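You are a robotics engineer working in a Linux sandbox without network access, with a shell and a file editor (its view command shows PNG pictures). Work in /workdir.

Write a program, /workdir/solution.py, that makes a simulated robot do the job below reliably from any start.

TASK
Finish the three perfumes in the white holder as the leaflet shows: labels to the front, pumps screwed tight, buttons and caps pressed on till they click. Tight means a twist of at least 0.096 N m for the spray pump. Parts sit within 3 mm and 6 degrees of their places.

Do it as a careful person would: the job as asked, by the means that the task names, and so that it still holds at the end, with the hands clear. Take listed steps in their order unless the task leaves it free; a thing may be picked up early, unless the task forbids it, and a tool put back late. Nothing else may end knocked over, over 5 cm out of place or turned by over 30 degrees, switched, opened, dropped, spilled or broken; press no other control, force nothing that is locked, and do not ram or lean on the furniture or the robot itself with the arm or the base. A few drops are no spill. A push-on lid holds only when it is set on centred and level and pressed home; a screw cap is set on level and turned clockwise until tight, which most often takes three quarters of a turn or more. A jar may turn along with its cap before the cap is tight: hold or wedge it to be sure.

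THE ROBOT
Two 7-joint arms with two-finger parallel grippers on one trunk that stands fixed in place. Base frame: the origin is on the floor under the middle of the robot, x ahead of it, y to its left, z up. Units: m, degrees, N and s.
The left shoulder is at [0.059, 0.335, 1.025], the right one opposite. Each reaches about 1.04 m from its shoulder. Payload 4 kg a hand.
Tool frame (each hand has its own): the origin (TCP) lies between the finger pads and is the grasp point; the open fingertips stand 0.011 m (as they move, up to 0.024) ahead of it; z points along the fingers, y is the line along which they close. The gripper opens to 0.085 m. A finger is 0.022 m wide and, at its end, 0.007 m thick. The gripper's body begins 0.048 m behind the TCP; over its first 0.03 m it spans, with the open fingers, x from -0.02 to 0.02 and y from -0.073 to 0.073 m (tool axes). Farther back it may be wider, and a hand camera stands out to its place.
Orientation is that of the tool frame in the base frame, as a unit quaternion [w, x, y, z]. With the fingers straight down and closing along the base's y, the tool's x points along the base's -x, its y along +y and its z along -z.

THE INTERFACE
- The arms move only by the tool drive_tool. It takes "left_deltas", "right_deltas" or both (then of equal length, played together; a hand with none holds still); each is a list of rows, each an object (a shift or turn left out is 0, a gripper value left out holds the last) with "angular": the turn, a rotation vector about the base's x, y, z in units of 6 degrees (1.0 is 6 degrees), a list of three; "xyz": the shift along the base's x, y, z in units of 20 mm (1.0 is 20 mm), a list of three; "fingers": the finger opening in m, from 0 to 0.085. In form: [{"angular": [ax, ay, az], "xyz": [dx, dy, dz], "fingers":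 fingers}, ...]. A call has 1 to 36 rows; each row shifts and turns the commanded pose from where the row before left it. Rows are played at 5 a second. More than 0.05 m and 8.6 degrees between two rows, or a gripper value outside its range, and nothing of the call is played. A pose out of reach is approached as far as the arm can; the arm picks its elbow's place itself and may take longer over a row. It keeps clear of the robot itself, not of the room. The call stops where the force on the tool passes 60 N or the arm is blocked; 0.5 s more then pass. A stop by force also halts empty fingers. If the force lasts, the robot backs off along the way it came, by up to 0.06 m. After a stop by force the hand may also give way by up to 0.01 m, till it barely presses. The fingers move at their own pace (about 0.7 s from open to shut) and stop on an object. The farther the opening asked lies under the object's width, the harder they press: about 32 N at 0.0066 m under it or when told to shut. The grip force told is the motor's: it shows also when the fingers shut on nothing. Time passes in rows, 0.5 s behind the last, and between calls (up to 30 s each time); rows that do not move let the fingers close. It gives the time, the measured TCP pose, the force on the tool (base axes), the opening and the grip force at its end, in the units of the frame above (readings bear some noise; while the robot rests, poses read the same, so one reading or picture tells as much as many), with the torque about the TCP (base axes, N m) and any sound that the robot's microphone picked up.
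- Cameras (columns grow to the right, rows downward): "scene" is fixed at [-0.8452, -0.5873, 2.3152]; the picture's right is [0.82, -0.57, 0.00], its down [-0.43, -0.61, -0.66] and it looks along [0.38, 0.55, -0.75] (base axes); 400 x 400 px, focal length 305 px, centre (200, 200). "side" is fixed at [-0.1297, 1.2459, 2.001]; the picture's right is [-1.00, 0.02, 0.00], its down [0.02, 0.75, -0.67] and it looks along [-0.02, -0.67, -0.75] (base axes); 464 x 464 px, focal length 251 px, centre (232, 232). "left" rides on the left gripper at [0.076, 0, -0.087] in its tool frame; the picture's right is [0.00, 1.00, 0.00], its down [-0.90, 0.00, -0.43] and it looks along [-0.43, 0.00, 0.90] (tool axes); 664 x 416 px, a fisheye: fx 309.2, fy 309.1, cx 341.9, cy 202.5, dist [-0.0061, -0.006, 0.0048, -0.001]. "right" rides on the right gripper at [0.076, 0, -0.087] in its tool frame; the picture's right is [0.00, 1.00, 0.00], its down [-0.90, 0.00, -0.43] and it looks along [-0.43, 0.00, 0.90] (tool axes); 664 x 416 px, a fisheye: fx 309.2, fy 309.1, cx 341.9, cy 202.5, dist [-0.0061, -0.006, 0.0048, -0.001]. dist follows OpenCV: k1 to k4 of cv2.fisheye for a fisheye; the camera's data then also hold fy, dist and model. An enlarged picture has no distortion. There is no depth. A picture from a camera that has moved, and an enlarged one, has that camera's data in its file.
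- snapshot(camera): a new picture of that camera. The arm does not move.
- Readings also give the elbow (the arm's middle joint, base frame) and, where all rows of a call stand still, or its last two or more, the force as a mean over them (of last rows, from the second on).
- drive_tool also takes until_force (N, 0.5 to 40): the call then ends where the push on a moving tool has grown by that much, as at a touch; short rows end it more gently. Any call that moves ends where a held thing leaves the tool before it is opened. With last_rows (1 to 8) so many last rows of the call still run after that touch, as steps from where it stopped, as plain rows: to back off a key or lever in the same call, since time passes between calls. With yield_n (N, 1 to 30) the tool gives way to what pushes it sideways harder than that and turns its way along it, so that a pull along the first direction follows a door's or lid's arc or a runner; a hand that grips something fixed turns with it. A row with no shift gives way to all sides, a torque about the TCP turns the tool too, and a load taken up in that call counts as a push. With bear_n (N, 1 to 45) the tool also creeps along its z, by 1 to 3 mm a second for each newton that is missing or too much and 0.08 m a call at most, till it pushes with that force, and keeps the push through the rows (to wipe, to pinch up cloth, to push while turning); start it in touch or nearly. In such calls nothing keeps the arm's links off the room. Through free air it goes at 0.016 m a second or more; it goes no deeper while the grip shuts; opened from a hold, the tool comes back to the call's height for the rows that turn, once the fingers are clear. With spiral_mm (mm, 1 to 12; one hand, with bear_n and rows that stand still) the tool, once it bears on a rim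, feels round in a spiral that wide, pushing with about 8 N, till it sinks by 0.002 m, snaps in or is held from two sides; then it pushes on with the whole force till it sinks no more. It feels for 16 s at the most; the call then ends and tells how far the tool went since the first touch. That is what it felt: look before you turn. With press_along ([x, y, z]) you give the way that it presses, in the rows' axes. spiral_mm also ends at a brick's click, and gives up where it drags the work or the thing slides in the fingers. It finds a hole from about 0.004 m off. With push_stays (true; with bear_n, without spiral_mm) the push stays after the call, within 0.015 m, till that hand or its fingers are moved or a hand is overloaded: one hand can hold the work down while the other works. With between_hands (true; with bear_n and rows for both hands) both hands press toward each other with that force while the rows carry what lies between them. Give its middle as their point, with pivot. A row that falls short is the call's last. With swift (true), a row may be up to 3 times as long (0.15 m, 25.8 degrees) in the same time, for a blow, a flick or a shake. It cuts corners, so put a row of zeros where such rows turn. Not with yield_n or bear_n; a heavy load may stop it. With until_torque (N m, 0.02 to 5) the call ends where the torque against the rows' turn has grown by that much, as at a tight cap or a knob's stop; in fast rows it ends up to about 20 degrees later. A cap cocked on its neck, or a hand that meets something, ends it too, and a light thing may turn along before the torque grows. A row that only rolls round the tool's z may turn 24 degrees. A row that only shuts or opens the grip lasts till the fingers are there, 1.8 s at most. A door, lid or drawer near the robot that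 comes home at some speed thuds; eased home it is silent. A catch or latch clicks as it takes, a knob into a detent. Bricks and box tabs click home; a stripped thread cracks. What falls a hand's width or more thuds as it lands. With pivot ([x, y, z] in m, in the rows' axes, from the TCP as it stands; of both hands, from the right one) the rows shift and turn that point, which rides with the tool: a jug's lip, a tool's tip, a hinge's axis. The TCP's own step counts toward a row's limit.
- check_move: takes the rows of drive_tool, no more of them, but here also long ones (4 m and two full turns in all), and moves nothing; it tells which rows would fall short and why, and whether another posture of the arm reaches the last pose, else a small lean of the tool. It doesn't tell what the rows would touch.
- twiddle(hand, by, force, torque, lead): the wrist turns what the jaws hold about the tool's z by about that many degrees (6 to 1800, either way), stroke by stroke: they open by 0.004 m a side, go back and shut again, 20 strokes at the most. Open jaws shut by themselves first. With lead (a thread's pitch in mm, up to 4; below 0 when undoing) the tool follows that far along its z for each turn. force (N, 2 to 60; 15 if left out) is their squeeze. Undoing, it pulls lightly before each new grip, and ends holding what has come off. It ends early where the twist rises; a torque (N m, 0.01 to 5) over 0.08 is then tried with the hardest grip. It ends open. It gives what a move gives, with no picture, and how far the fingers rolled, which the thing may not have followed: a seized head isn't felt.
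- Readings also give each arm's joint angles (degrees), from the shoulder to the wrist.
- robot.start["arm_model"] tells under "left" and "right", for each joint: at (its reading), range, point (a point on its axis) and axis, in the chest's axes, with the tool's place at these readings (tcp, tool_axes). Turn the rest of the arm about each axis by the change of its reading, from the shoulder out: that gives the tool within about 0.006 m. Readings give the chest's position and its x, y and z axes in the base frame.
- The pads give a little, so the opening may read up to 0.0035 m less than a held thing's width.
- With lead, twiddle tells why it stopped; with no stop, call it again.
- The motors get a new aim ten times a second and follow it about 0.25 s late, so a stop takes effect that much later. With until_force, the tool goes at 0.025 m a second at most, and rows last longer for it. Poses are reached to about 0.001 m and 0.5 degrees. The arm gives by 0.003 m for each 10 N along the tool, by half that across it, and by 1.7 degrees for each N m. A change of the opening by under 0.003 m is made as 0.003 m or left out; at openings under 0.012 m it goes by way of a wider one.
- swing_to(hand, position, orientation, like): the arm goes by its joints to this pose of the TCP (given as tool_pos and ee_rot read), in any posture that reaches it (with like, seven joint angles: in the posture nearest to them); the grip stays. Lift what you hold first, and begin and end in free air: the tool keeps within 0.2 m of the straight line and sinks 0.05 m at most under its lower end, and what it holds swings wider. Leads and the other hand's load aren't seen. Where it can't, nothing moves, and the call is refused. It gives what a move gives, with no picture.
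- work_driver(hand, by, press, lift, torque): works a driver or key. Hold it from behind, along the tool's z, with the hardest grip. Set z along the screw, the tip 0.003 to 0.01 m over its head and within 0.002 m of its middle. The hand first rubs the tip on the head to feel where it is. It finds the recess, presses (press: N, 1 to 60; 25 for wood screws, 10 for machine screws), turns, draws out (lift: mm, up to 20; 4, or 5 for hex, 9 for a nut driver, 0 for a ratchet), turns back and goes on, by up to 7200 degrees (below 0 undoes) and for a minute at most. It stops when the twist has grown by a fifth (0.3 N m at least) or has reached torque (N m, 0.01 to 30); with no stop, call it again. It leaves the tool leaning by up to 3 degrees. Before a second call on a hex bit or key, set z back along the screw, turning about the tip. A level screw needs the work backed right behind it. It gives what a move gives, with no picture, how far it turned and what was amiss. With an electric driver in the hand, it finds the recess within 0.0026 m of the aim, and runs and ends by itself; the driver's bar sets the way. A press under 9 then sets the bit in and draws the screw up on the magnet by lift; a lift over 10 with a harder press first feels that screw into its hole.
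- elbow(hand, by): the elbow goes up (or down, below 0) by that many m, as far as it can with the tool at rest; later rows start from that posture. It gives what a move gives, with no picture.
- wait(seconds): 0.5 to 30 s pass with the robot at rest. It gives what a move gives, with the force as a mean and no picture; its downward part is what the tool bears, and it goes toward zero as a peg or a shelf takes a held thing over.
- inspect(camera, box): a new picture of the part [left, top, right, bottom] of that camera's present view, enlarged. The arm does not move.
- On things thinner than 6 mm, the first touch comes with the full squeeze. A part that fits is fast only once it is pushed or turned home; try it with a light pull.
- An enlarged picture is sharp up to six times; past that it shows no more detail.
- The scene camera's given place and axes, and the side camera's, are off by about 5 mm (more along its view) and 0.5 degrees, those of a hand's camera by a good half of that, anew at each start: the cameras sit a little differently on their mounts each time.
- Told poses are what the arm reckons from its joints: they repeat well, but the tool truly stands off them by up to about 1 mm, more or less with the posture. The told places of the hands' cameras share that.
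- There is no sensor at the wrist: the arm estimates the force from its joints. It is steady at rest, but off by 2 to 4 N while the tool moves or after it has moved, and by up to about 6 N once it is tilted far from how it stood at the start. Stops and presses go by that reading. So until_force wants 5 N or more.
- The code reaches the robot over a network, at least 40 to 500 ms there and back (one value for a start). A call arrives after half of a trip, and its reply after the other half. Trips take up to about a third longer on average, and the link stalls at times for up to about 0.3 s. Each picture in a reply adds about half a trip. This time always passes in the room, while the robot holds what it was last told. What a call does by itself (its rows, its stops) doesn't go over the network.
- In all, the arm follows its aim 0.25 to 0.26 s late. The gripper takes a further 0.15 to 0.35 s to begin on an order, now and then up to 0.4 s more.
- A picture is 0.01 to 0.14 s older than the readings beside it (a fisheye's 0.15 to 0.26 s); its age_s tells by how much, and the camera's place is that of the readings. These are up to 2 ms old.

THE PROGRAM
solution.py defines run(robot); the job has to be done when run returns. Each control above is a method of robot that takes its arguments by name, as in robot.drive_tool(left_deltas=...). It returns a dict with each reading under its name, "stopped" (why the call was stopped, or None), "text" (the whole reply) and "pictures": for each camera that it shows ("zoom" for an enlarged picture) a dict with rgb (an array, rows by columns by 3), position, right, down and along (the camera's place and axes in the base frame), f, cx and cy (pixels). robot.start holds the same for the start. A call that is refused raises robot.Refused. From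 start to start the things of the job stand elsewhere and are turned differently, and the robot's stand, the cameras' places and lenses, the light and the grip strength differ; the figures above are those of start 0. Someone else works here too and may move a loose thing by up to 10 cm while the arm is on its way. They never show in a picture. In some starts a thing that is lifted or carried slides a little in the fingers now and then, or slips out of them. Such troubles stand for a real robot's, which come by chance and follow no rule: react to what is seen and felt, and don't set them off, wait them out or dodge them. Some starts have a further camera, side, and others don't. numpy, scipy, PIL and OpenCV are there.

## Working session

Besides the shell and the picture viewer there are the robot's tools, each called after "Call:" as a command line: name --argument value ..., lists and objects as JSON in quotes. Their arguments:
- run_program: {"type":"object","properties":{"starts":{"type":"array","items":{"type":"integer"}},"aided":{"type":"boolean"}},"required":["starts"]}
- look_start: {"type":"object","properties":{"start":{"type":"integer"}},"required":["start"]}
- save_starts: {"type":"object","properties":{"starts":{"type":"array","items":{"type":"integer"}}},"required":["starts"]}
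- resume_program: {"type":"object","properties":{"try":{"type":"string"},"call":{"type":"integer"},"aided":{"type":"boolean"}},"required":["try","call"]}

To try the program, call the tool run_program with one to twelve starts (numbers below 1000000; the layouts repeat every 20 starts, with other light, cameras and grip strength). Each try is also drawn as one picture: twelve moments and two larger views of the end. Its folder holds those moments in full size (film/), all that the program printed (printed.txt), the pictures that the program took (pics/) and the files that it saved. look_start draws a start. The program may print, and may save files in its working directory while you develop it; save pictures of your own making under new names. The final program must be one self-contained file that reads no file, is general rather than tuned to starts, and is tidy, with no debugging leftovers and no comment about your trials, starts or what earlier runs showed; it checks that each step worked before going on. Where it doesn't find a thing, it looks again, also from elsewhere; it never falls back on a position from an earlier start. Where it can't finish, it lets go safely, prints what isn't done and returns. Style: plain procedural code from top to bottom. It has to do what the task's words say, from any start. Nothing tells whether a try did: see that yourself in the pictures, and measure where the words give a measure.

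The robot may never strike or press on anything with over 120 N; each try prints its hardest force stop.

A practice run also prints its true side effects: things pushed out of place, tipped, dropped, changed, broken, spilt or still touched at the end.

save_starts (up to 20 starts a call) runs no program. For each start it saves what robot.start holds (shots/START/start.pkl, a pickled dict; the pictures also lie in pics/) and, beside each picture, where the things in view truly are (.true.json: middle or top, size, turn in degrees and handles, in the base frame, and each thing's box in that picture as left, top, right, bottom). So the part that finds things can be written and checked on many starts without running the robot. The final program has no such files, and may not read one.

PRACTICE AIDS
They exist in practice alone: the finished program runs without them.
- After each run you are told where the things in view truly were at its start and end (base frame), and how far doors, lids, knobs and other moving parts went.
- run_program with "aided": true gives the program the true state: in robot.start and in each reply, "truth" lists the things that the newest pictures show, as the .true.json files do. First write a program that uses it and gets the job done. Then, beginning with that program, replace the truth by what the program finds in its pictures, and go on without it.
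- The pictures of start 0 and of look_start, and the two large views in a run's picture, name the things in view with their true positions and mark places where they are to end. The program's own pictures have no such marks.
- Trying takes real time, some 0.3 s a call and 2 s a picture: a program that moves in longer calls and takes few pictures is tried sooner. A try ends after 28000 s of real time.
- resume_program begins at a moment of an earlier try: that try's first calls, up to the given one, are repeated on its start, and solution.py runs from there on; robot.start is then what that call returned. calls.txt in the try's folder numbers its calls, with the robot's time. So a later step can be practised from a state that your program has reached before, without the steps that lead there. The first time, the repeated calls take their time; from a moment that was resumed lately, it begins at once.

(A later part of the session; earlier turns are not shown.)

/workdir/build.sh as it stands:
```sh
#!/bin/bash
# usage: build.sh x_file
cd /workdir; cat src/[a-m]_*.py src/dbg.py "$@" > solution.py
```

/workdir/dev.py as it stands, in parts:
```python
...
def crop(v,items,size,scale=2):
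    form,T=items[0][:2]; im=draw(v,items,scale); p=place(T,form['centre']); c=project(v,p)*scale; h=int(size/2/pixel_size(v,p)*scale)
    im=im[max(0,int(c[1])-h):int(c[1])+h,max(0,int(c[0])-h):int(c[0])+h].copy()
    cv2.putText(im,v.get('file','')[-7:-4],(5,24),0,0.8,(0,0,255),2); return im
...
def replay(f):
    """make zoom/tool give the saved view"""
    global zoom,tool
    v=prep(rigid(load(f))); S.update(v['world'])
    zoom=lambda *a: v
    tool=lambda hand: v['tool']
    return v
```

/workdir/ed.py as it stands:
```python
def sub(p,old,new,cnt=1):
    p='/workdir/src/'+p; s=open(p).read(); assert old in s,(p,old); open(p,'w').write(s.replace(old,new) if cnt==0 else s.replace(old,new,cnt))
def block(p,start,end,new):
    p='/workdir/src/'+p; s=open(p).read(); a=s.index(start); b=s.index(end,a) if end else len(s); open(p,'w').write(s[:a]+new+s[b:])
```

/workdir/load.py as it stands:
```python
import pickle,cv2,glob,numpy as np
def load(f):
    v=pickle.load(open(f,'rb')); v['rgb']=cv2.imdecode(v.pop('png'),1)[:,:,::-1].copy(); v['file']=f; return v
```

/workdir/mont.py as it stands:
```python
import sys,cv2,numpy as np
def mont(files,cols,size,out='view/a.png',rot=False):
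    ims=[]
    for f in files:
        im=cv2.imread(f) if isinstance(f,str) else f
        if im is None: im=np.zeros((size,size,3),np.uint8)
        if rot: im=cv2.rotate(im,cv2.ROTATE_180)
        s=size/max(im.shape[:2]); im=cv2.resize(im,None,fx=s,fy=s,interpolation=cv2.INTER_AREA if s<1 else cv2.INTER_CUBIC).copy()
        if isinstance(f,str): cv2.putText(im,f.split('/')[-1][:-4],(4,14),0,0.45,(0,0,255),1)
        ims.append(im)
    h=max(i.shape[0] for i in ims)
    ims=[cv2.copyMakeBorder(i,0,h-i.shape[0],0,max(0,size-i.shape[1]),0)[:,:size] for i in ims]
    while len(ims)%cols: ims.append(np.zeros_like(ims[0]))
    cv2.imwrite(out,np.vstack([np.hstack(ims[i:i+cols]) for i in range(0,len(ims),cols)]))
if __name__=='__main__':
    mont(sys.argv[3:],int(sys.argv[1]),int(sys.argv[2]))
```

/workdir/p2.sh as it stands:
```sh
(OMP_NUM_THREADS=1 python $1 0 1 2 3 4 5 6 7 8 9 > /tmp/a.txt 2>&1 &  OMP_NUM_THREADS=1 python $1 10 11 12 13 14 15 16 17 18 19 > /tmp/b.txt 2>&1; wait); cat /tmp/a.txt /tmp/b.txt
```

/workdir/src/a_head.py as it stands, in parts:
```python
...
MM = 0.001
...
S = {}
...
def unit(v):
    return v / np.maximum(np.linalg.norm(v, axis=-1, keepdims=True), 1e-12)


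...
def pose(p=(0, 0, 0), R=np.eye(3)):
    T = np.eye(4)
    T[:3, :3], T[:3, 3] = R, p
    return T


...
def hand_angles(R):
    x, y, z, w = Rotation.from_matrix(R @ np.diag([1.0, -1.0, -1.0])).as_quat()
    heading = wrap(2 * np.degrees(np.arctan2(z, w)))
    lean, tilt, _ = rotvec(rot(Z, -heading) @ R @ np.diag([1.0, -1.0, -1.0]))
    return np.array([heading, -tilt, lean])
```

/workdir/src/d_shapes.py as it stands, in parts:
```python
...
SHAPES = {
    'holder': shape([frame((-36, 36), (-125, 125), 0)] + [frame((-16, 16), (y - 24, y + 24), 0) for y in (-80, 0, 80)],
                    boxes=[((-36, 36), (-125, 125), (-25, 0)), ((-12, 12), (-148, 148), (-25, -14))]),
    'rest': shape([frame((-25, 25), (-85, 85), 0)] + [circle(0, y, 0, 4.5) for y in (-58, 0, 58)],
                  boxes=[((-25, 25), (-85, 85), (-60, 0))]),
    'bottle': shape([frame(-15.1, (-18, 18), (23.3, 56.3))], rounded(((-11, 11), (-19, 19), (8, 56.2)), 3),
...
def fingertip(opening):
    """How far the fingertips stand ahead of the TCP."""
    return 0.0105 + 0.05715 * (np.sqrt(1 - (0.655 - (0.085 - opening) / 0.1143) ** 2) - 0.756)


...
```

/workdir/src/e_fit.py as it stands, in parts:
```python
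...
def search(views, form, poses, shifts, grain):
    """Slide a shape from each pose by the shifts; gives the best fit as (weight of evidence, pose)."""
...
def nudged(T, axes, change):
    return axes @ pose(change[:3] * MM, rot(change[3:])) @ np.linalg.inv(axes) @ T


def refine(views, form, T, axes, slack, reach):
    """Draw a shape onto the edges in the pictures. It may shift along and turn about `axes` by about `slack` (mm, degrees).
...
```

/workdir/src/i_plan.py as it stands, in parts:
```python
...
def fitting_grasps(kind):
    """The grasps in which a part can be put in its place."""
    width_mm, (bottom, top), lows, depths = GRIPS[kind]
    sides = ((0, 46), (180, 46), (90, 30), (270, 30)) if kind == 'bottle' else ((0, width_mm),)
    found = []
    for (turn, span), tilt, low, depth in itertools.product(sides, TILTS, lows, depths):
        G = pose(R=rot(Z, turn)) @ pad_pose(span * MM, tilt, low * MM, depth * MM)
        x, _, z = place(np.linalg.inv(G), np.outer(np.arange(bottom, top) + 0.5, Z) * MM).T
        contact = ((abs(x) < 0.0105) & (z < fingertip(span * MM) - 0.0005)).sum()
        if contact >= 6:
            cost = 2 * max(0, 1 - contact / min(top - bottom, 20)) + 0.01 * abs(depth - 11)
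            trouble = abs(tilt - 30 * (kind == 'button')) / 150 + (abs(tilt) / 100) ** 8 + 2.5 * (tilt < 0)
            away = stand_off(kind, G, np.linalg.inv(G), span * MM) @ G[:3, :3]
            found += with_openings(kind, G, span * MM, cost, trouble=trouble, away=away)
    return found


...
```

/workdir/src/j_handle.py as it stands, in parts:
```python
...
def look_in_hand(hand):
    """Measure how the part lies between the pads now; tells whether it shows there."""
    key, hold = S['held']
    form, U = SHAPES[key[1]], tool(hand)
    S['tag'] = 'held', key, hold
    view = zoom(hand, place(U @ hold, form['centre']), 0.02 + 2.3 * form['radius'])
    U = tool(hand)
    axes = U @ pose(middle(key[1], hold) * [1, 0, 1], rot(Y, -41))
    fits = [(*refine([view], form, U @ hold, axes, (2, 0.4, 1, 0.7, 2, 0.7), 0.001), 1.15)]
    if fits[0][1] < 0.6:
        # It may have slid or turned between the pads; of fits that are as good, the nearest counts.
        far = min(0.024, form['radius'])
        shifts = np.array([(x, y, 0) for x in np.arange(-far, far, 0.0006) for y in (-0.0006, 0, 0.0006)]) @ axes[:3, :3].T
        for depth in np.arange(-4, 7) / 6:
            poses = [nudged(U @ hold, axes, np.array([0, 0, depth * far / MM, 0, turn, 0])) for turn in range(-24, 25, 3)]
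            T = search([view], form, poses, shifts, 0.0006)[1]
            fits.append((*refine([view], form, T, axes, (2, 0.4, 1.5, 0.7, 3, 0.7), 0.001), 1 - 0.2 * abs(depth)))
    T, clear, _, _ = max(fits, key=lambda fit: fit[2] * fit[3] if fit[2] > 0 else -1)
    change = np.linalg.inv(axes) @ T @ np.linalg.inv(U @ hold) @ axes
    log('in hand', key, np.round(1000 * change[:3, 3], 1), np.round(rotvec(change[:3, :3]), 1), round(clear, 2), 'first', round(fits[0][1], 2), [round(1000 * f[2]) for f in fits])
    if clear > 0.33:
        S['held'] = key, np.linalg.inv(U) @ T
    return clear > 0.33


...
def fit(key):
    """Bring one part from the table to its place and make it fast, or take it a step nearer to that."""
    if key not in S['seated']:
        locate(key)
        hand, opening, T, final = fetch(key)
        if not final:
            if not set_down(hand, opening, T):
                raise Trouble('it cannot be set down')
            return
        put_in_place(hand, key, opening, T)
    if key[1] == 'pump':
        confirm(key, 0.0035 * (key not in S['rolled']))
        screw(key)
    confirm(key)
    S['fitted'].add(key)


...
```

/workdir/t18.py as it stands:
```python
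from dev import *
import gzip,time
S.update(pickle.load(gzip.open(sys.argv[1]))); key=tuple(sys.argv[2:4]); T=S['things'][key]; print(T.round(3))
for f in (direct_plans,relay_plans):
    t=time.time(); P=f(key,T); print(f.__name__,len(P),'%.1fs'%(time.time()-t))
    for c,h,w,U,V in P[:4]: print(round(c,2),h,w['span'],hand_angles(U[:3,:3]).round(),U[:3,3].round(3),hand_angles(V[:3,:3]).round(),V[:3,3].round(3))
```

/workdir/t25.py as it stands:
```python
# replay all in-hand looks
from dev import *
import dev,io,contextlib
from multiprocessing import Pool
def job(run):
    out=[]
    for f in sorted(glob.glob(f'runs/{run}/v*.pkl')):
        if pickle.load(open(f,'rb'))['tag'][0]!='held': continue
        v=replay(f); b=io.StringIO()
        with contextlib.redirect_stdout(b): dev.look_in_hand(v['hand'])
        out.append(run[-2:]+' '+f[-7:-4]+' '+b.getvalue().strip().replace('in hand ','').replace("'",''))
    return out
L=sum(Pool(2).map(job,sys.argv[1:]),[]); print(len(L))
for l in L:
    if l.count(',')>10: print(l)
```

```bash
cd /workdir && python - <<'E'
from ed import *
block('j_handle.py',"    if fits[0][1] < 0.6:","    T, clear, _, _ = max(fits",'''    # It may have slid or turned between the pads; of fits that are as good, the nearest counts.
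    far = min(0.024, form['radius'])
    shifts = np.array([(x, y, 0) for x in np.arange(-far, far, 0.0006) for y in (-0.0006, 0, 0.0006)]) @ axes[:3, :3].T
    for depth in np.arange(-4, 7) / 6:
        poses = [nudged(U @ hold, axes, np.array([0, 0, depth * far / MM, 0, turn, 0])) for turn in range(-24, 25, 3)]
        T = search([view], form, poses, shifts, 0.0006)[1]
        fits.append((*refine([view], form, T, axes, (2, 0.4, 1.5, 0.7, 3, 0.7), 0.001), 1 - 0.2 * abs(depth)))
''')
E
sed -i 's/    if l.count(.,.)>10: print(l)/    x=eval(l[l.index("["):l.index("]")+1]); \n    if abs(x[2])>1.5: print(l)/' t25.py; python t25.py 025_start{20..31} | cut -c1-150;  python t18.py runs/025_start24/s007.pkl.gz pink pump; python t18.py runs/025_start20/s007.pkl.gz purple button; cat t13.py
```

```text
142
20 012 (purple, bottle) [2.1, 0.2, -1.8] [0.2, 0.3, 0.5] 0.63 first 0.25 [-15, 9, 13, 69, 96, 117, 43, 9, -35, -33, -33, -35]
20 025 (pink, bottle) [3.6, -0.1, -8.9] [-0.5, -2.5, -0.2] 0.53 first 0.36 [23, 20, 49, 82, 75, 52, 29, -7, -27, 4, -5, 3]
20 060 (purple, button) [1.5, -0.0, -2.3] [-0.0, 0.1, -0.0] 0.83 first 0.22 [-6, 32, 46, 47, 47, 43, 24, 28, 27, 25, 22, 19]
23 024 (pink, bottle) [2.3, 0.1, -2.0] [0.2, 2.2, -0.1] 0.72 first 0.52 [78, 16, 57, 128, 155, 150, 14, 8, -7, -23, -11, -15]
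23 054 (green, pump) [-0.6, 0.5, -4.0] [-0.2, -3.6, -0.2] 0.7 first 0.58 [88, 53, 55, 77, 123, 92, 69, 35, 26, 21, 5, 16]
25 048 (green, pump) [-0.8, -0.5, 4.3] [0.2, 0.0, 0.2] 0.5 first 0.42 [39, -5, -3, 9, 40, 44, 66, 55, 37, 25, 20, 6]
25 057 (pink, pump) [-0.9, 0.0, 4.2] [-0.6, 1.3, -0.5] 0.7 first 0.37 [22, 20, 22, 38, 52, 88, 124, 114, 77, 62, 38, 17]
26 055 (green, pump) [-2.5, -0.1, 6.6] [0.7, 3.6, 0.8] 0.57 first 0.22 [-23, 5, 15, 23, 33, 55, 81, 85, 25, 13, -8, 32]
26 070 (purple, button) [-0.2, -0.5, 1.7] [-0.0, 1.7, -0.0] 0.67 first 0.63 [30, 41, 42, 40, 30, 30, 42, 41, 40, 39, 35, 34]
26 072 (purple, button) [-0.1, -0.5, 1.6] [-0.0, 0.2, -0.0] 0.68 first 0.61 [29, 42, 43, 40, 39, 37, 43, 43, 40, 37, 37, 35]
26 074 (purple, button) [-0.1, -0.5, 1.7] [-0.0, 0.2, -0.0] 0.67 first 0.63 [31, 40, 43, 41, 32, 28, 42, 41, 39, 36, 36, 36]
26 076 (purple, button) [-1.3, -0.2, -4.2] [-0.0, -3.0, 0.0] 0.79 first 0.64 [31, 43, 43, 42, 32, 28, 26, 29, 41, 41, 38, 35]
26 078 (purple, button) [-1.3, -0.6, -4.3] [0.0, -3.0, 0.0] 0.79 first 0.58 [26, 43, 43, 42, 31, 32, 31, 30, 37, 37, 37, 38]
29 070 (purple, button) [-0.4, 0.1, -2.5] [0.0, -0.7, 0.0] 0.84 first 0.7 [36, 44, 48, 49, 48, 37, 33, 30, 27, 27, 24, 19]
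30 024 (pink, bottle) [9.9, -0.1, 16.8] [0.1, -0.6, -0.1] 0.62 first 0.12 [-61, -29, -12, -11, -17, -28, -8, -12, 2, 117, 116, 84]
[[ 0.249  0.106  0.963  0.738]
 [ 0.027 -0.994  0.103 -0.355]
 [ 0.968  0.    -0.25   0.755]
 [ 0.     0.     0.     1.   ]]
direct_plans 0 0.3s
relay_plans 56 3.1s
4.97 right 0.0222 [ 7. -5. -6.] [ 0.759 -0.35   0.772] [ 0. -4. -0.] [ 0.575 -0.35   0.772]
4.97 right 0.0222 [ 7. -5. -6.] [ 0.757 -0.351  0.77 ] [ 0. -4. -0.] [ 0.573 -0.35   0.77 ]
5.28 right 0.0222 [ 7. -5. -6.] [ 0.759 -0.35   0.772] [ 1. -5. -6.] [ 0.575 -0.348  0.772]
5.28 right 0.0222 [ 7. -5. -6.] [ 0.757 -0.351  0.77 ] [ 1. -5. -6.] [ 0.573 -0.348  0.77 ]
[[ 0.     0.79  -0.613  0.622]
 [-0.     0.613  0.79   0.234]
 [ 1.     0.     0.     0.746]
 [ 0.     0.     0.     1.   ]]
direct_plans 108 1.3s
1.57 left 0.013000000000000001 [128. -10.  -0.] [0.611 0.248 0.768] [-14.  80.   0.] [0.663 0.155 0.855]
1.57 left 0.013000000000000001 [128. -10.  -0.] [0.611 0.248 0.768] [ 1. 80.  0.] [0.663 0.15  0.855]
1.58 left 0.013000000000000001 [128. -10.  -0.] [0.611 0.248 0.768] [31. 80.  0.] [0.666 0.139 0.855]
1.73 left 0.013000000000000001 [128.   0.  -0.] [0.614 0.245 0.766] [-14.  90.   0.] [0.665 0.155 0.851]
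relay_plans 22 4.5s
2.06 left 0.013000000000000001 [-52.  -0.   0.] [0.614 0.245 0.766] [ 0. -0.  0.] [0.565 0.074 0.766]
2.08 left 0.013000000000000001 [-52.  -0.   0.] [0.614 0.245 0.768] [ 0. -0.  0.] [0.565 0.074 0.768]
2.25 left 0.013000000000000001 [-52.  10.   0.] [0.611 0.248 0.768] [ 0. 10.  0.] [0.561 0.074 0.768]
2.35 left 0.013000000000000001 [-52.  -0.   0.] [0.612 0.246 0.766] [ 0. -0.  0.] [0.563 0.074 0.766]
from data import *
import time
S.update(shoulder={'left':np.array([0.059,0.335,1.025]),'right':np.array([0.059,-0.335,1.025])},out=set(HANDS))
for s in [int(a) for a in sys.argv[1:]]:
    S.update(pickle.load(open(f'/tmp/world{s}.pkl','rb'))); S['fitted']={HOLDER}; out=[]; t=time.time()
    for kind in STEPS:
        for c in ('purple','green','pink'):
            key=(c,kind); P=direct_plans(key,S['things'][key])
            if not P or P[0][0]>3.3:
                t1=time.time(); R=relay_plans(key,S['things'][key])
                out.append('%s %s %s R:%s %.0fs'%(*key,'%.1f'%P[0][0] if P else 'NONE','%.1f %s w%.0f'%(R[0][0],R[0][1][0],R[0][2]['span']*1000) if R else 'NONE',time.time()-t1))
            S['things'][key]=seat(key); S['fitted'].add(key)
    print(s,'%.0fs'%(time.time()-t),' | '.join(out),flush=True)
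```

```bash
cd /workdir && python - <<'E'
from dev import *
import dev
ims=[]
for r,i in (('25',48),('25',57),('26',55),('23',52)):
    v=replay(f'runs/025_start{r}/v{i:03d}.pkl'); old=v['tool']@S['held'][1]; dev.look_in_hand(v['hand']); print(hand_angles(v['tool'][:3,:3]).round(), S['held'][1][:3,3])
    ims.append(crop(v,[(SHAPES['pump'],v['tool']@S['held'][1])],0.085,3))
mont(ims,2,800)
E
```

```text
in hand ('green', 'pump') [-0.8, -0.5, 4.3] [0.2, 0.0, 0.2] 0.5 first 0.42 [39, -5, -3, 9, 40, 44, 66, 55, 37, 25, 20, 6]
[15. 80.  0.] [-0.01856341 -0.00057308  0.0246703 ]
in hand ('pink', 'pump') [-0.9, 0.0, 4.2] [-0.6, 1.3, -0.5] 0.7 first 0.37 [22, 20, 22, 38, 52, 88, 124, 114, 77, 62, 38, 17]
[15. 80.  0.] [-0.01730841  0.00014462  0.02442297]
in hand ('green', 'pump') [-2.5, -0.1, 6.6] [0.7, 3.6, 0.8] 0.57 first 0.22 [-23, 5, 15, 23, 33, 55, 81, 85, 25, 13, -8, 32]
[ 0. 90. -0.] [-0.02026011 -0.00021258  0.02218804]
in hand ('green', 'pump') [-0.8, 0.0, 0.1] [-0.1, 0.8, -0.1] 0.67 first 0.67 [112, 19, 21, 44, 80, 114, 116, 87, 51, 44, 46, 10]
[ 0. 90. -1.] [-1.54625039e-02  6.06473737e-05  1.74903014e-02]
```

View /workdir/view/a.png

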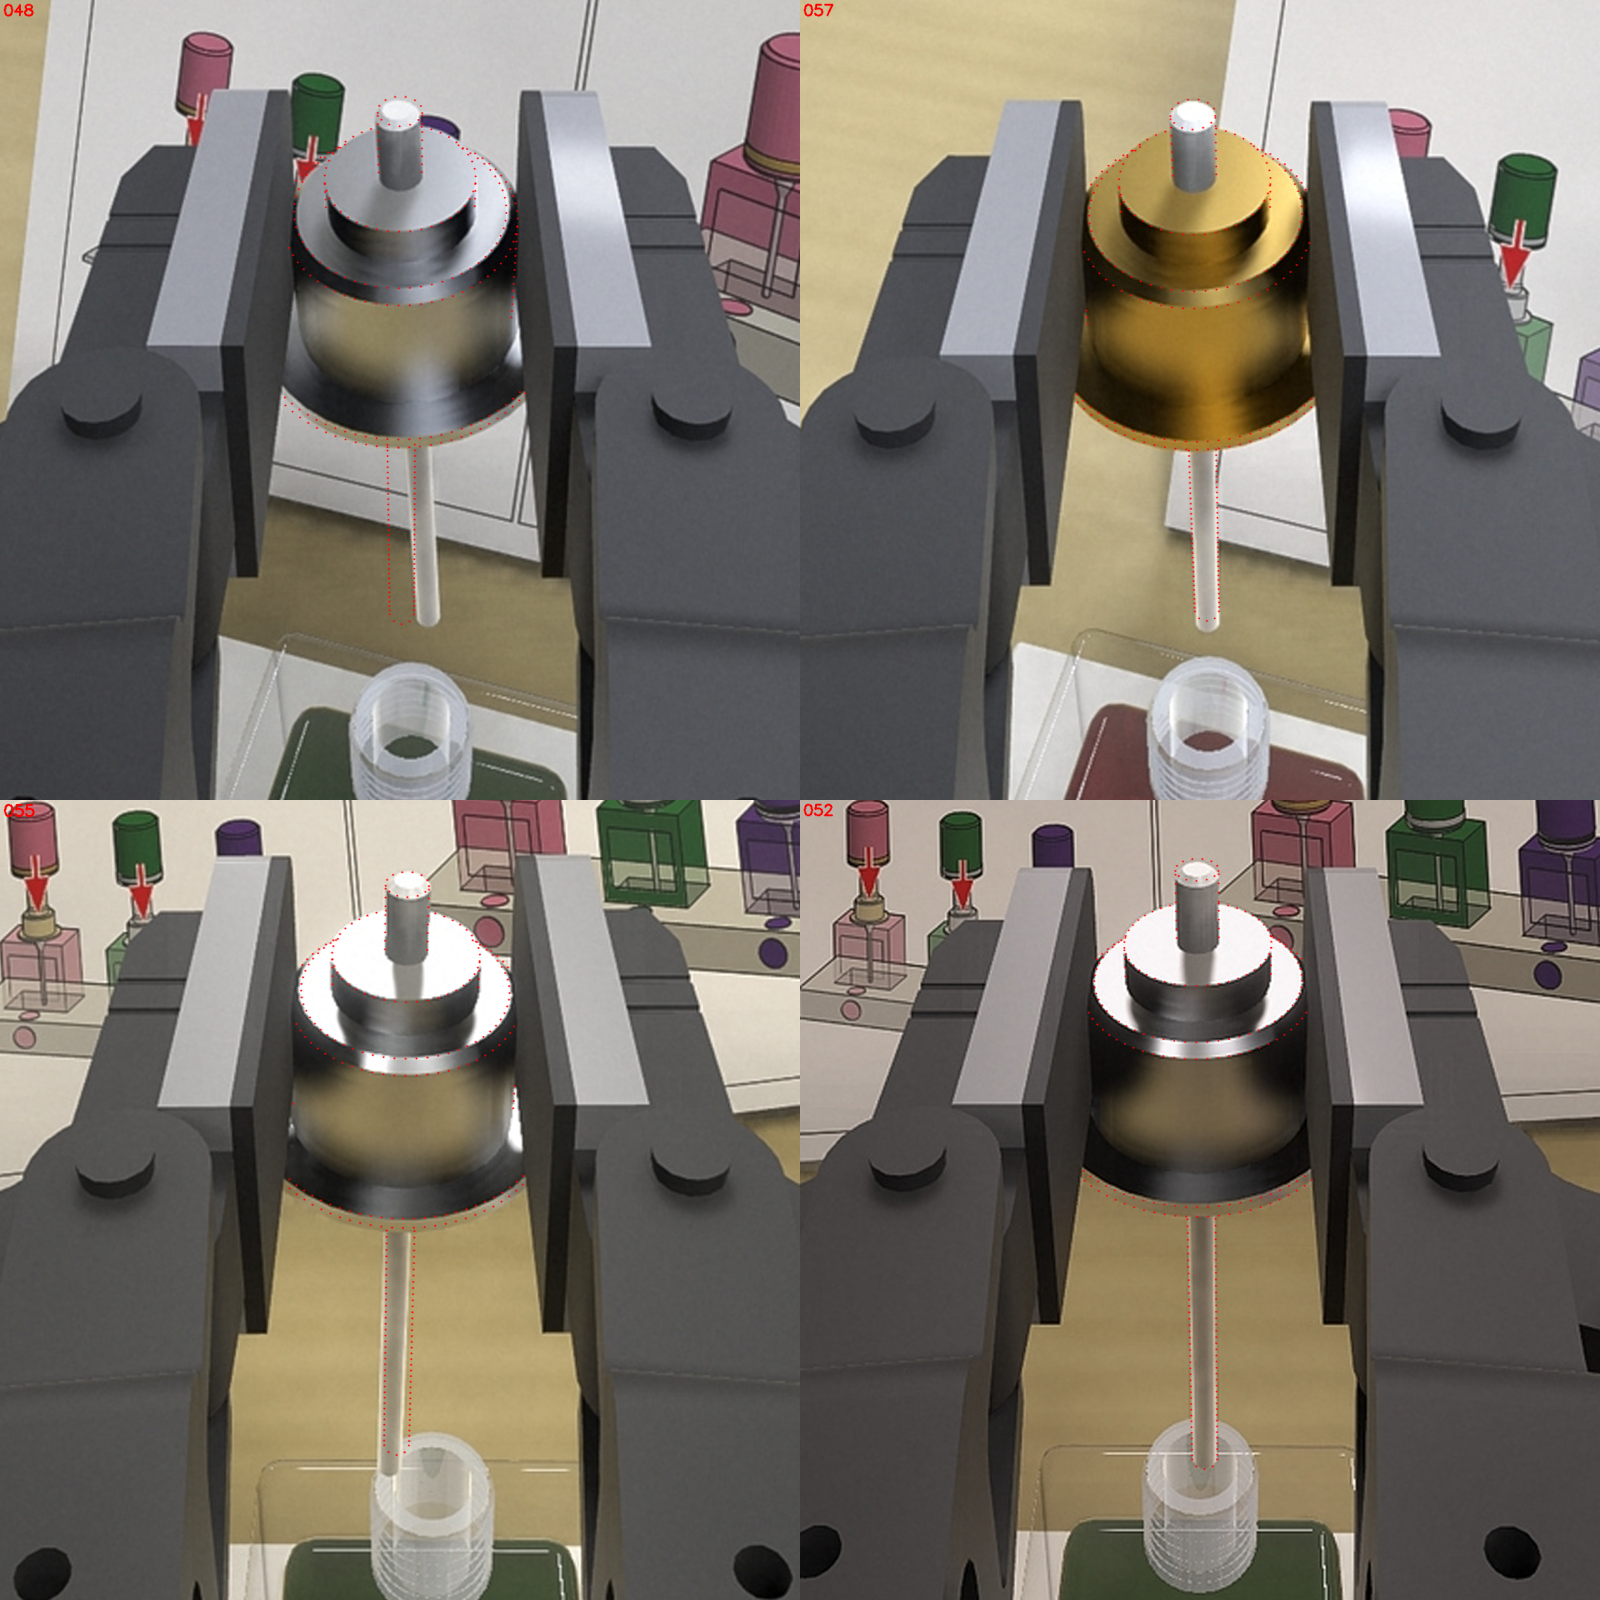

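```bash
cd /workdir && python - <<'E'
from ed import *
sub('i_plan.py',"""        contact = ((abs(x) < 0.0105) & (z < fingertip(span * MM) - 0.0005)).sum()
        if contact >= 6:
            cost = 2 * max(0, 1 - contact / min(top - bottom, 20)) + 0.01 * abs(depth - 11)
""","""        past = (fingertip(span * MM) - z)[(abs(x) < 0.0105) & (z < fingertip(span * MM) - 0.001)] / MM
        if len(past) >= 6:
            cost = 2 * max(0, 1 - len(past) / min(top - bottom, 20)) + 3 * np.exp(-past.mean() / 1.8) + 0.01 * abs(depth - 11)
""")
sub('j_handle.py',"""    change = np.linalg.inv(axes)""","""    if key[1] == 'pump':
        poses = [nudged(T, T @ pose(0.01 * Z), np.r_[0, 0, 0, lean * unit(np.cross(Z, U[:3, 1] @ T[:3, :3]))]) for lean in np.arange(-5, 5.1, 0.5)]
        T, clear, _ = refine([view], form, search([view], form, poses, np.zeros((1, 3)), 0.0006)[1], axes, (1, 0.4, 1, 0.7, 1, 0.7), 0.001)
    change = np.linalg.inv(axes)""")
E
python - <<'E'
from dev import *
import dev
ims=[]
for r,i in (('25',48),('25',57),('26',55),('23',52),('23',39),('22',56)):
    v=replay(f'runs/025_start{r}/v{i:03d}.pkl'); dev.look_in_hand(v['hand'])
E
bash p2.sh t13.py
```

```text
in hand ('green', 'pump') [-0.8, -0.0, 4.4] [-1.7, 0.1, -1.3] 0.59 first 0.42 [39, -5, -3, 9, 40, 44, 66, 55, 37, 25, 20, 6]
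in hand ('pink', 'pump') [-0.9, 0.0, 4.2] [-0.7, 1.1, -0.5] 0.71 first 0.37 [22, 20, 22, 38, 52, 88, 124, 114, 77, 62, 38, 17]
in hand ('green', 'pump') [-2.5, -0.1, 6.1] [1.2, 3.4, 1.3] 0.64 first 0.22 [-23, 5, 15, 23, 33, 55, 81, 85, 25, 13, -8, 32]
in hand ('green', 'pump') [-0.7, 0.1, 0.3] [-0.4, 0.9, -0.5] 0.63 first 0.67 [112, 19, 21, 44, 80, 114, 116, 87, 51, 44, 46, 10]
in hand ('green', 'pump') [-0.5, -0.1, 0.6] [1.2, 5.0, 2.6] 0.66 first 0.23 [-18, -12, -5, 24, 25, 44, 41, 13, 11, -10, -22, -25]
in hand ('green', 'pump') [-0.3, 0.0, 0.3] [0.4, 0.6, 0.5] 0.58 first 0.57 [82, 16, 13, 16, 56, 84, 86, 61, 45, 36, 25, 4]
0 21s purple button 3.8 R:1.7 l w13 4s
1 20s purple cap 4.2 R:3.3 l w32 6s
2 17s 
3 19s green pump NONE R:2.7 l w22 3s
4 26s purple bottle NONE R:1.0 l w46 2s | pink pump NONE R:6.0 r w22 3s | purple cap 3.6 R:1.7 r w32 6s
5 25s pink bottle NONE R:0.6 l w46 1s | green pump NONE R:6.5 r w14 5s | pink pump NONE R:4.4 r w3 5s
6 18s 
7 16s pink bottle 3.4 R:0.2 l w30 2s
8 18s green bottle 4.0 R:0.3 l w30 2s
9 19s pink pump NONE R:4.6 r w3 4s
10 28s purple cap 3.5 R:1.4 r w46 8s
11 26s green pump NONE R:3.1 l w22 4s | pink pump NONE R:NONE 1s | green cap 4.0 R:1.4 l w32 6s
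12 16s 
13 22s green cap NONE R:1.6 r w46 8s
14 26s pink bottle 4.5 R:0.4 l w30 2s | pink pump NONE R:4.4 r w3 6s | green cap NONE R:4.6 r w46 6s
15 25s green bottle 4.4 R:0.6 l w30 2s | green pump NONE R:4.4 r w3 6s
16 16s 
17 19s purple button NONE R:1.9 l w16 5s
18 27s green pump 3.5 R:3.1 r w22 4s | purple cap NONE R:1.0 l w32 4s | green cap 8.6 R:5.1 l w32 6s
19 29s green pump NONE R:4.7 r w3 4s | pink button NONE R:3.1 l w13 4s | pink cap NONE R:3.5 l w46 8s
```

```bash
cd /workdir && ./build.sh && python -c "import solution" && wc -l solution.py src/*.py && ls runs | tail -20
```

```text
  1614 solution.py
   115 src/a_head.py
   100 src/b_motion.py
    47 src/c_camera.py
   141 src/d_shapes.py
    45 src/dbg.py
   121 src/e_fit.py
   239 src/f_find.py
   171 src/g_clear.py
   120 src/h_look.py
   162 src/i_plan.py
   305 src/j_handle.py
    48 src/k_job.py
    17 src/x_collect.py
    48 src/x_exp1.py
    19 src/x_exp2.py
    34 src/x_exp3.py
    11 src/x_exp4.py
    25 src/x_exp5.py
    16 src/x_exp6.py
     8 src/x_exp7.py
    19 src/x_util.py
  3425 total
022_start15
022_start17
022_start18
022_start19
023_start0
024_start0
024_start1
024_start2
025_start20
025_start21
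025_start22
025_start23
025_start24
025_start25
025_start26
025_start27
025_start28
025_start29
025_start30
025_start31
```

```bash
cd /workdir && cat src/a_head.py src/b_motion.py src/c_camera.py
```

```text
import functools
import itertools

import cv2
import numpy as np
from scipy.ndimage import map_coordinates, maximum_filter1d
from scipy.spatial.transform import Rotation

HANDS = ('left', 'right')
X, Y, Z = np.eye(3)
TABLE = 0.74
TRANSIT = 0.95
WRIST = 0.3095
MAP = (0.3, -0.8), (1.1, 1.0)
MM = 0.001
FAINT = 0.3
S = {}

# The leaflet: the steps in their order, and for each perfume the place of its pocket along the holder.
STEPS = ('bottle', 'pump', 'button', 'cap')
POCKETS = {'pink': 0.08, 'green': 0.0, 'purple': -0.08}

# Tones against the table's (log brightness, red over green, green over blue). The pink perfume takes the
# gold pump and button, the green one the silver and the purple one the black.
METALS = {'pink': (-0.3, 0.08, 0.28), 'green': (-0.05, -0.06, -0.23), 'purple': (-1.0, -0.06, -0.25)}
PAINTS = {'holder': {'white': (-0.4, -0.5, 0.18)}, 'rest': {'wooden': (-0.12, 0.12, 0.0)},
          'cap': {'pink': (0.1, 0.33, -0.43), 'green': (-0.53, -0.62, 0.27), 'purple': (-0.39, 0.28, -0.93)},
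          'bottle': {'pink': (-0.6, 0.35, -0.15), 'green': (-0.68, -0.19, 0.06), 'purple': (-0.73, 0.0, -0.36)},
          'pump': METALS, 'button': METALS}
HOLDER, REST = ('white', 'holder'), ('wooden', 'rest')
SURE = {'holder': 0.85, 'rest': 0.65, 'cap': 0.65, 'bottle': 0.6, 'pump': 0.62, 'button': 0.5}
MARGINS = (1, 3, 5, 8)
CRAMP = {0: np.inf, 1: 2.5, 3: 1.0, 5: 0.4, 8: 0.0}
HOVER = 0.05
PACE = {False: 0.045, True: 0.018}
EYE = np.array([0.076, 0, -0.087])
LOOKOUTS = ((0, 0, 0), (-0.05, 0.1, -0.03), (0.04, -0.08, -0.04))
TILTS = (0, 20, 40, 60, 70, 80, 90, -20, -40, -60, -70, -80, -90)

# In mm: what each part goes on, how high its foot sits on that, and how far above its seat it first meets it.
SEATS = {'bottle': ('holder', -17, 17), 'pump': ('bottle', 68, 66), 'button': ('pump', 22, 6), 'cap': ('button', -21, 37)}

# In mm: the radius of the ring round each seat that the camera should see, and its height over the seat.
AIMS = {'bottle': (17, 17), 'pump': (8, 8), 'button': (7, 0), 'cap': (11, 25)}

# In mm: a part's width, the stretch of its axis that the pads may hold, how low they come and how far past the axis.
GRIPS = {'bottle': (46, (25, 64), (42, 30), (11, 17)), 'pump': (22.2, (2, 15), (4.5, 7.5), (4, 6.5, 11, 16)),
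         'button': (13, (1, 15), (2, 4), (3.3, 4.7, 11, 15)), 'cap': (32, (8, 44), (9, 20), (5, 11, 14))}


class Trouble(Exception):
    """A step did not go as planned."""


class Lost(Trouble):
    """A part cannot be found."""


# ---------------------------------------------------------------- geometry

def unit(v):
    return v / np.maximum(np.linalg.norm(v, axis=-1, keepdims=True), 1e-12)


def wrap(angle):
    return (angle + 180) % 360 - 180


def rot(axis, degrees=1.0):
    return Rotation.from_rotvec(np.radians(degrees) * np.asarray(axis, float)).as_matrix()


def rotvec(R):
    return np.degrees(Rotation.from_matrix(R).as_rotvec())


def swing(a, b):
    """The least turn that takes the direction a to b."""
    axis = np.cross(a, b)
    return rot(unit(axis), np.degrees(np.arctan2(np.linalg.norm(axis), a @ b)))


def pose(p=(0, 0, 0), R=np.eye(3)):
    T = np.eye(4)
    T[:3, :3], T[:3, 3] = R, p
    return T


def angle_between(A, B):
    return np.linalg.norm(rotvec(A[:3, :3] @ B[:3, :3].T))


def moved(T, shift):
    return pose(T[:3, 3] + shift, T[:3, :3])


def at_height(T, z):
    return moved(T, (z - T[2, 3]) * Z)


def place(T, points):
    return np.asarray(points) @ T[:3, :3].T + T[:3, 3]


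def hand_turn(heading, tilt=0.0, lean=0.0):
    """Tool axes: the camera's side faces `heading`, the fingers tilt toward that side and lean across it."""
    return rot(Z, heading) @ rot((lean, -tilt, 0)) @ np.diag([1.0, -1.0, -1.0])


def hand_angles(R):
    x, y, z, w = Rotation.from_matrix(R @ np.diag([1.0, -1.0, -1.0])).as_quat()
    heading = wrap(2 * np.degrees(np.arctan2(z, w)))
    lean, tilt, _ = rotvec(rot(Z, -heading) @ R @ np.diag([1.0, -1.0, -1.0]))
    return np.array([heading, -tilt, lean])


# ------------------------------------------------------------------ motion

def tool(hand):
    w, x, y, z = S['now'][hand + '_ee_rot']
    return pose(S['now'][hand + '_tool_pos'], Rotation.from_quat([x, y, z, w]).as_matrix())


def width(hand):
    return S['now'][hand + '_width']


def force(hand):
    return np.array(S['now'][hand + '_contact_force'])


def joints(hand):
    return np.array(S['now'][hand + '_joint angles'])


def note(hand, reply, aim=None):
    """Keep a reply's readings, and the pose from which the hand's next rows start."""
    if aim is not None and (np.linalg.norm(reply[hand + '_tool_pos'] - aim[:3, 3]) > 0.02 or any('out of reach' in name for name in reply)):
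        reply['stopped'] = reply['stopped'] or 'the pose is out of reach'
    S['now'], S['still'] = reply, False
    S['heard'] += str(reply.get('heard') or '')
    S['aim'][hand] = tool(hand) if aim is None or reply['stopped'] else aim
    return reply


def rows_through(start, path, step=np.inf, turn=np.inf):
    rows = []
    for T in path:
        shift, spin = T[:3, 3] - start[:3, 3], rotvec(T[:3, :3] @ start[:3, :3].T)
        n = int(max(1, np.ceil(np.linalg.norm(shift) / step), np.ceil(np.linalg.norm(spin) / turn)))
        rows += [({'xyz': list(shift / n / 0.02), 'angular': list(spin / n / 6)},
                  pose(start[:3, 3] + shift * k / n, rot(spin * k / n) @ start[:3, :3])) for k in range(1, n + 1)]
        start = T
    return rows


def drive(hand, path, step=0.04, fingers=None, **options):
    rows = rows_through(S['aim'][hand], path, step, 8.0)
    for first in range(0, len(rows), 36):
        part = rows[first:first + 36]
        deltas = [row if fingers is None else dict(row, fingers=float(fingers)) for row, _ in part]
        reply = note(hand, S['robot'].drive_tool(**{hand + '_deltas': deltas}, **options), part[-1][1])
        if reply['stopped']:
            break
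    return reply


def grip(hand, opening):
    reply = S['robot'].drive_tool(**{hand + '_deltas': [{'fingers': float(opening)}]})
    return note(hand, reply, S['aim'][hand])


def rest(hand):
    """Let the arm come to a standstill before a picture or a fine reading."""
    if not S['still']:
        note(hand, S['robot'].wait(seconds=0.7), S['aim'][hand])
        S['still'] = True
        if np.linalg.norm(S['aim'][hand][:3, 3] - tool(hand)[:3, 3]) > 0.003 and np.linalg.norm(force(hand)) < 6:
            S['aim'][hand] = tool(hand)


def creep(hand, stages, step=0.02, **options):
    """Go through poses, each time making up for the small error that the arm left at the last one."""
    for T in stages:
        aim, now = S['aim'][hand], tool(hand)
        if drive(hand, [pose((T + aim - now)[:3, 3], aim[:3, :3] @ now[:3, :3].T @ T[:3, :3])], step, **options)['stopped']:
            return False
    return True


def stretch(hand, T):
    return np.linalg.norm(T[:3, 3] - WRIST * T[:3, 2] - S['shoulder'][hand])


def in_reach(hand, T):
    return 0.29 < stretch(hand, T) < 0.727


def aloft(hand, T):
    """The pose at the height for crossing the table, or as near to that as the arm reaches."""
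    x, y, z = T[:3, 3] - WRIST * T[:3, 2] - S['shoulder'][hand]
    return moved(T, max(0, min(TRANSIT - T[2, 3], np.sqrt(max(0, 0.72 ** 2 - x * x - y * y)) - z)) * Z)


def bearing(hand, p):
    dx, dy = (np.asarray(p) - S['shoulder'][hand])[:2]
    return np.degrees(np.arctan2(dy, dx))


def feasible(hand, path):
    rows = [row for row, _ in rows_through(S['aim'][hand], path)]
    try:
        return 'fall short' not in S['robot'].check_move(**{hand + '_deltas': rows})['text']
    except S['robot'].Refused:
        return False

# ----------------------------------------------------------------- cameras

def project(view, points):
    x, y, z = np.moveaxis((np.asarray(points) - view['T'][:3, 3]) @ view['T'][:3, :3], -1, 0)
    if view.get('model') == 'fisheye':
        r = np.maximum(np.hypot(x, y), 1e-9)
        angle = np.arctan2(r, z)
        scale = angle * (1 + sum(k * angle ** (2 * n + 2) for n, k in enumerate(view['dist']))) / r
    else:
        scale = 1 / np.maximum(z, 1e-3)
    return np.stack([view['f'] * x * scale + view['cx'], view.get('fy', view['f']) * y * scale + view['cy']], -1) - 0.5


def cast(view, pixels, z):
    """Where the rays through pixels of an enlarged picture meet the height z."""
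    flat = (np.asarray(pixels, float) + 0.5 - [view['cx'], view['cy']]) / view['f']
    rays = np.concatenate([flat, np.ones_like(flat[..., :1])], -1) @ view['T'][:3, :3].T
    return view['T'][:3, 3] + rays * (z - view['T'][2, 3]) / np.minimum(rays[..., 2:], -1e-3)


def zoom(hand, centre, size):
    """An enlarged picture of about `size` metres round a point."""
    rest(hand)
    lens = S['lens'][hand]
    view = dict(lens, T=tool(hand) @ S['mount'][hand])
    half = lens['f'] * np.arctan(size / 2 / np.linalg.norm(centre - view['T'][:3, 3]))
    limits = np.array(lens['rgb'].shape[1::-1])
    middle = np.clip(project(view, centre), 10, limits - 10)
    box = np.r_[np.maximum(middle - half, 0), np.minimum(middle + half, limits)]
    reply = S['robot'].inspect(camera=hand, box=[int(round(v)) for v in box])
    S['heard'] += str(reply.get('heard') or '')
    return dict(reply['pictures']['zoom'], T=view['T'], hand=hand, tool=tool(hand), width=width(hand),
                maps={}, covers=[(shape(boxes=jaws(width(hand)) + [PALM]), tool(hand))])


def begin(robot):
    S.clear()
    S.update(robot=robot, now=robot.start, still=True, heard='', aim={}, shoulder={}, mount={}, hue={},
             edges=(0.5, -1.0), things={}, seated=set(), lost=set(), fitted={HOLDER}, rolled={}, held=None, lens={}, posture={},
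             out=set(HANDS), clutter=np.zeros(ground().shape[:2], np.uint16))
    for hand in HANDS:
        S['aim'][hand], S['posture'][hand] = tool(hand), joints(hand).tolist()
        S['shoulder'][hand] = np.add(robot.start['arm_model'][hand]['point'][1], robot.start['chest position'])
        S['lens'][hand] = lens = robot.start['pictures'][hand]
        S['mount'][hand] = np.linalg.inv(tool(hand)) @ pose(lens['position'], np.column_stack([lens[k] for k in ('right', 'down', 'along')]))
```

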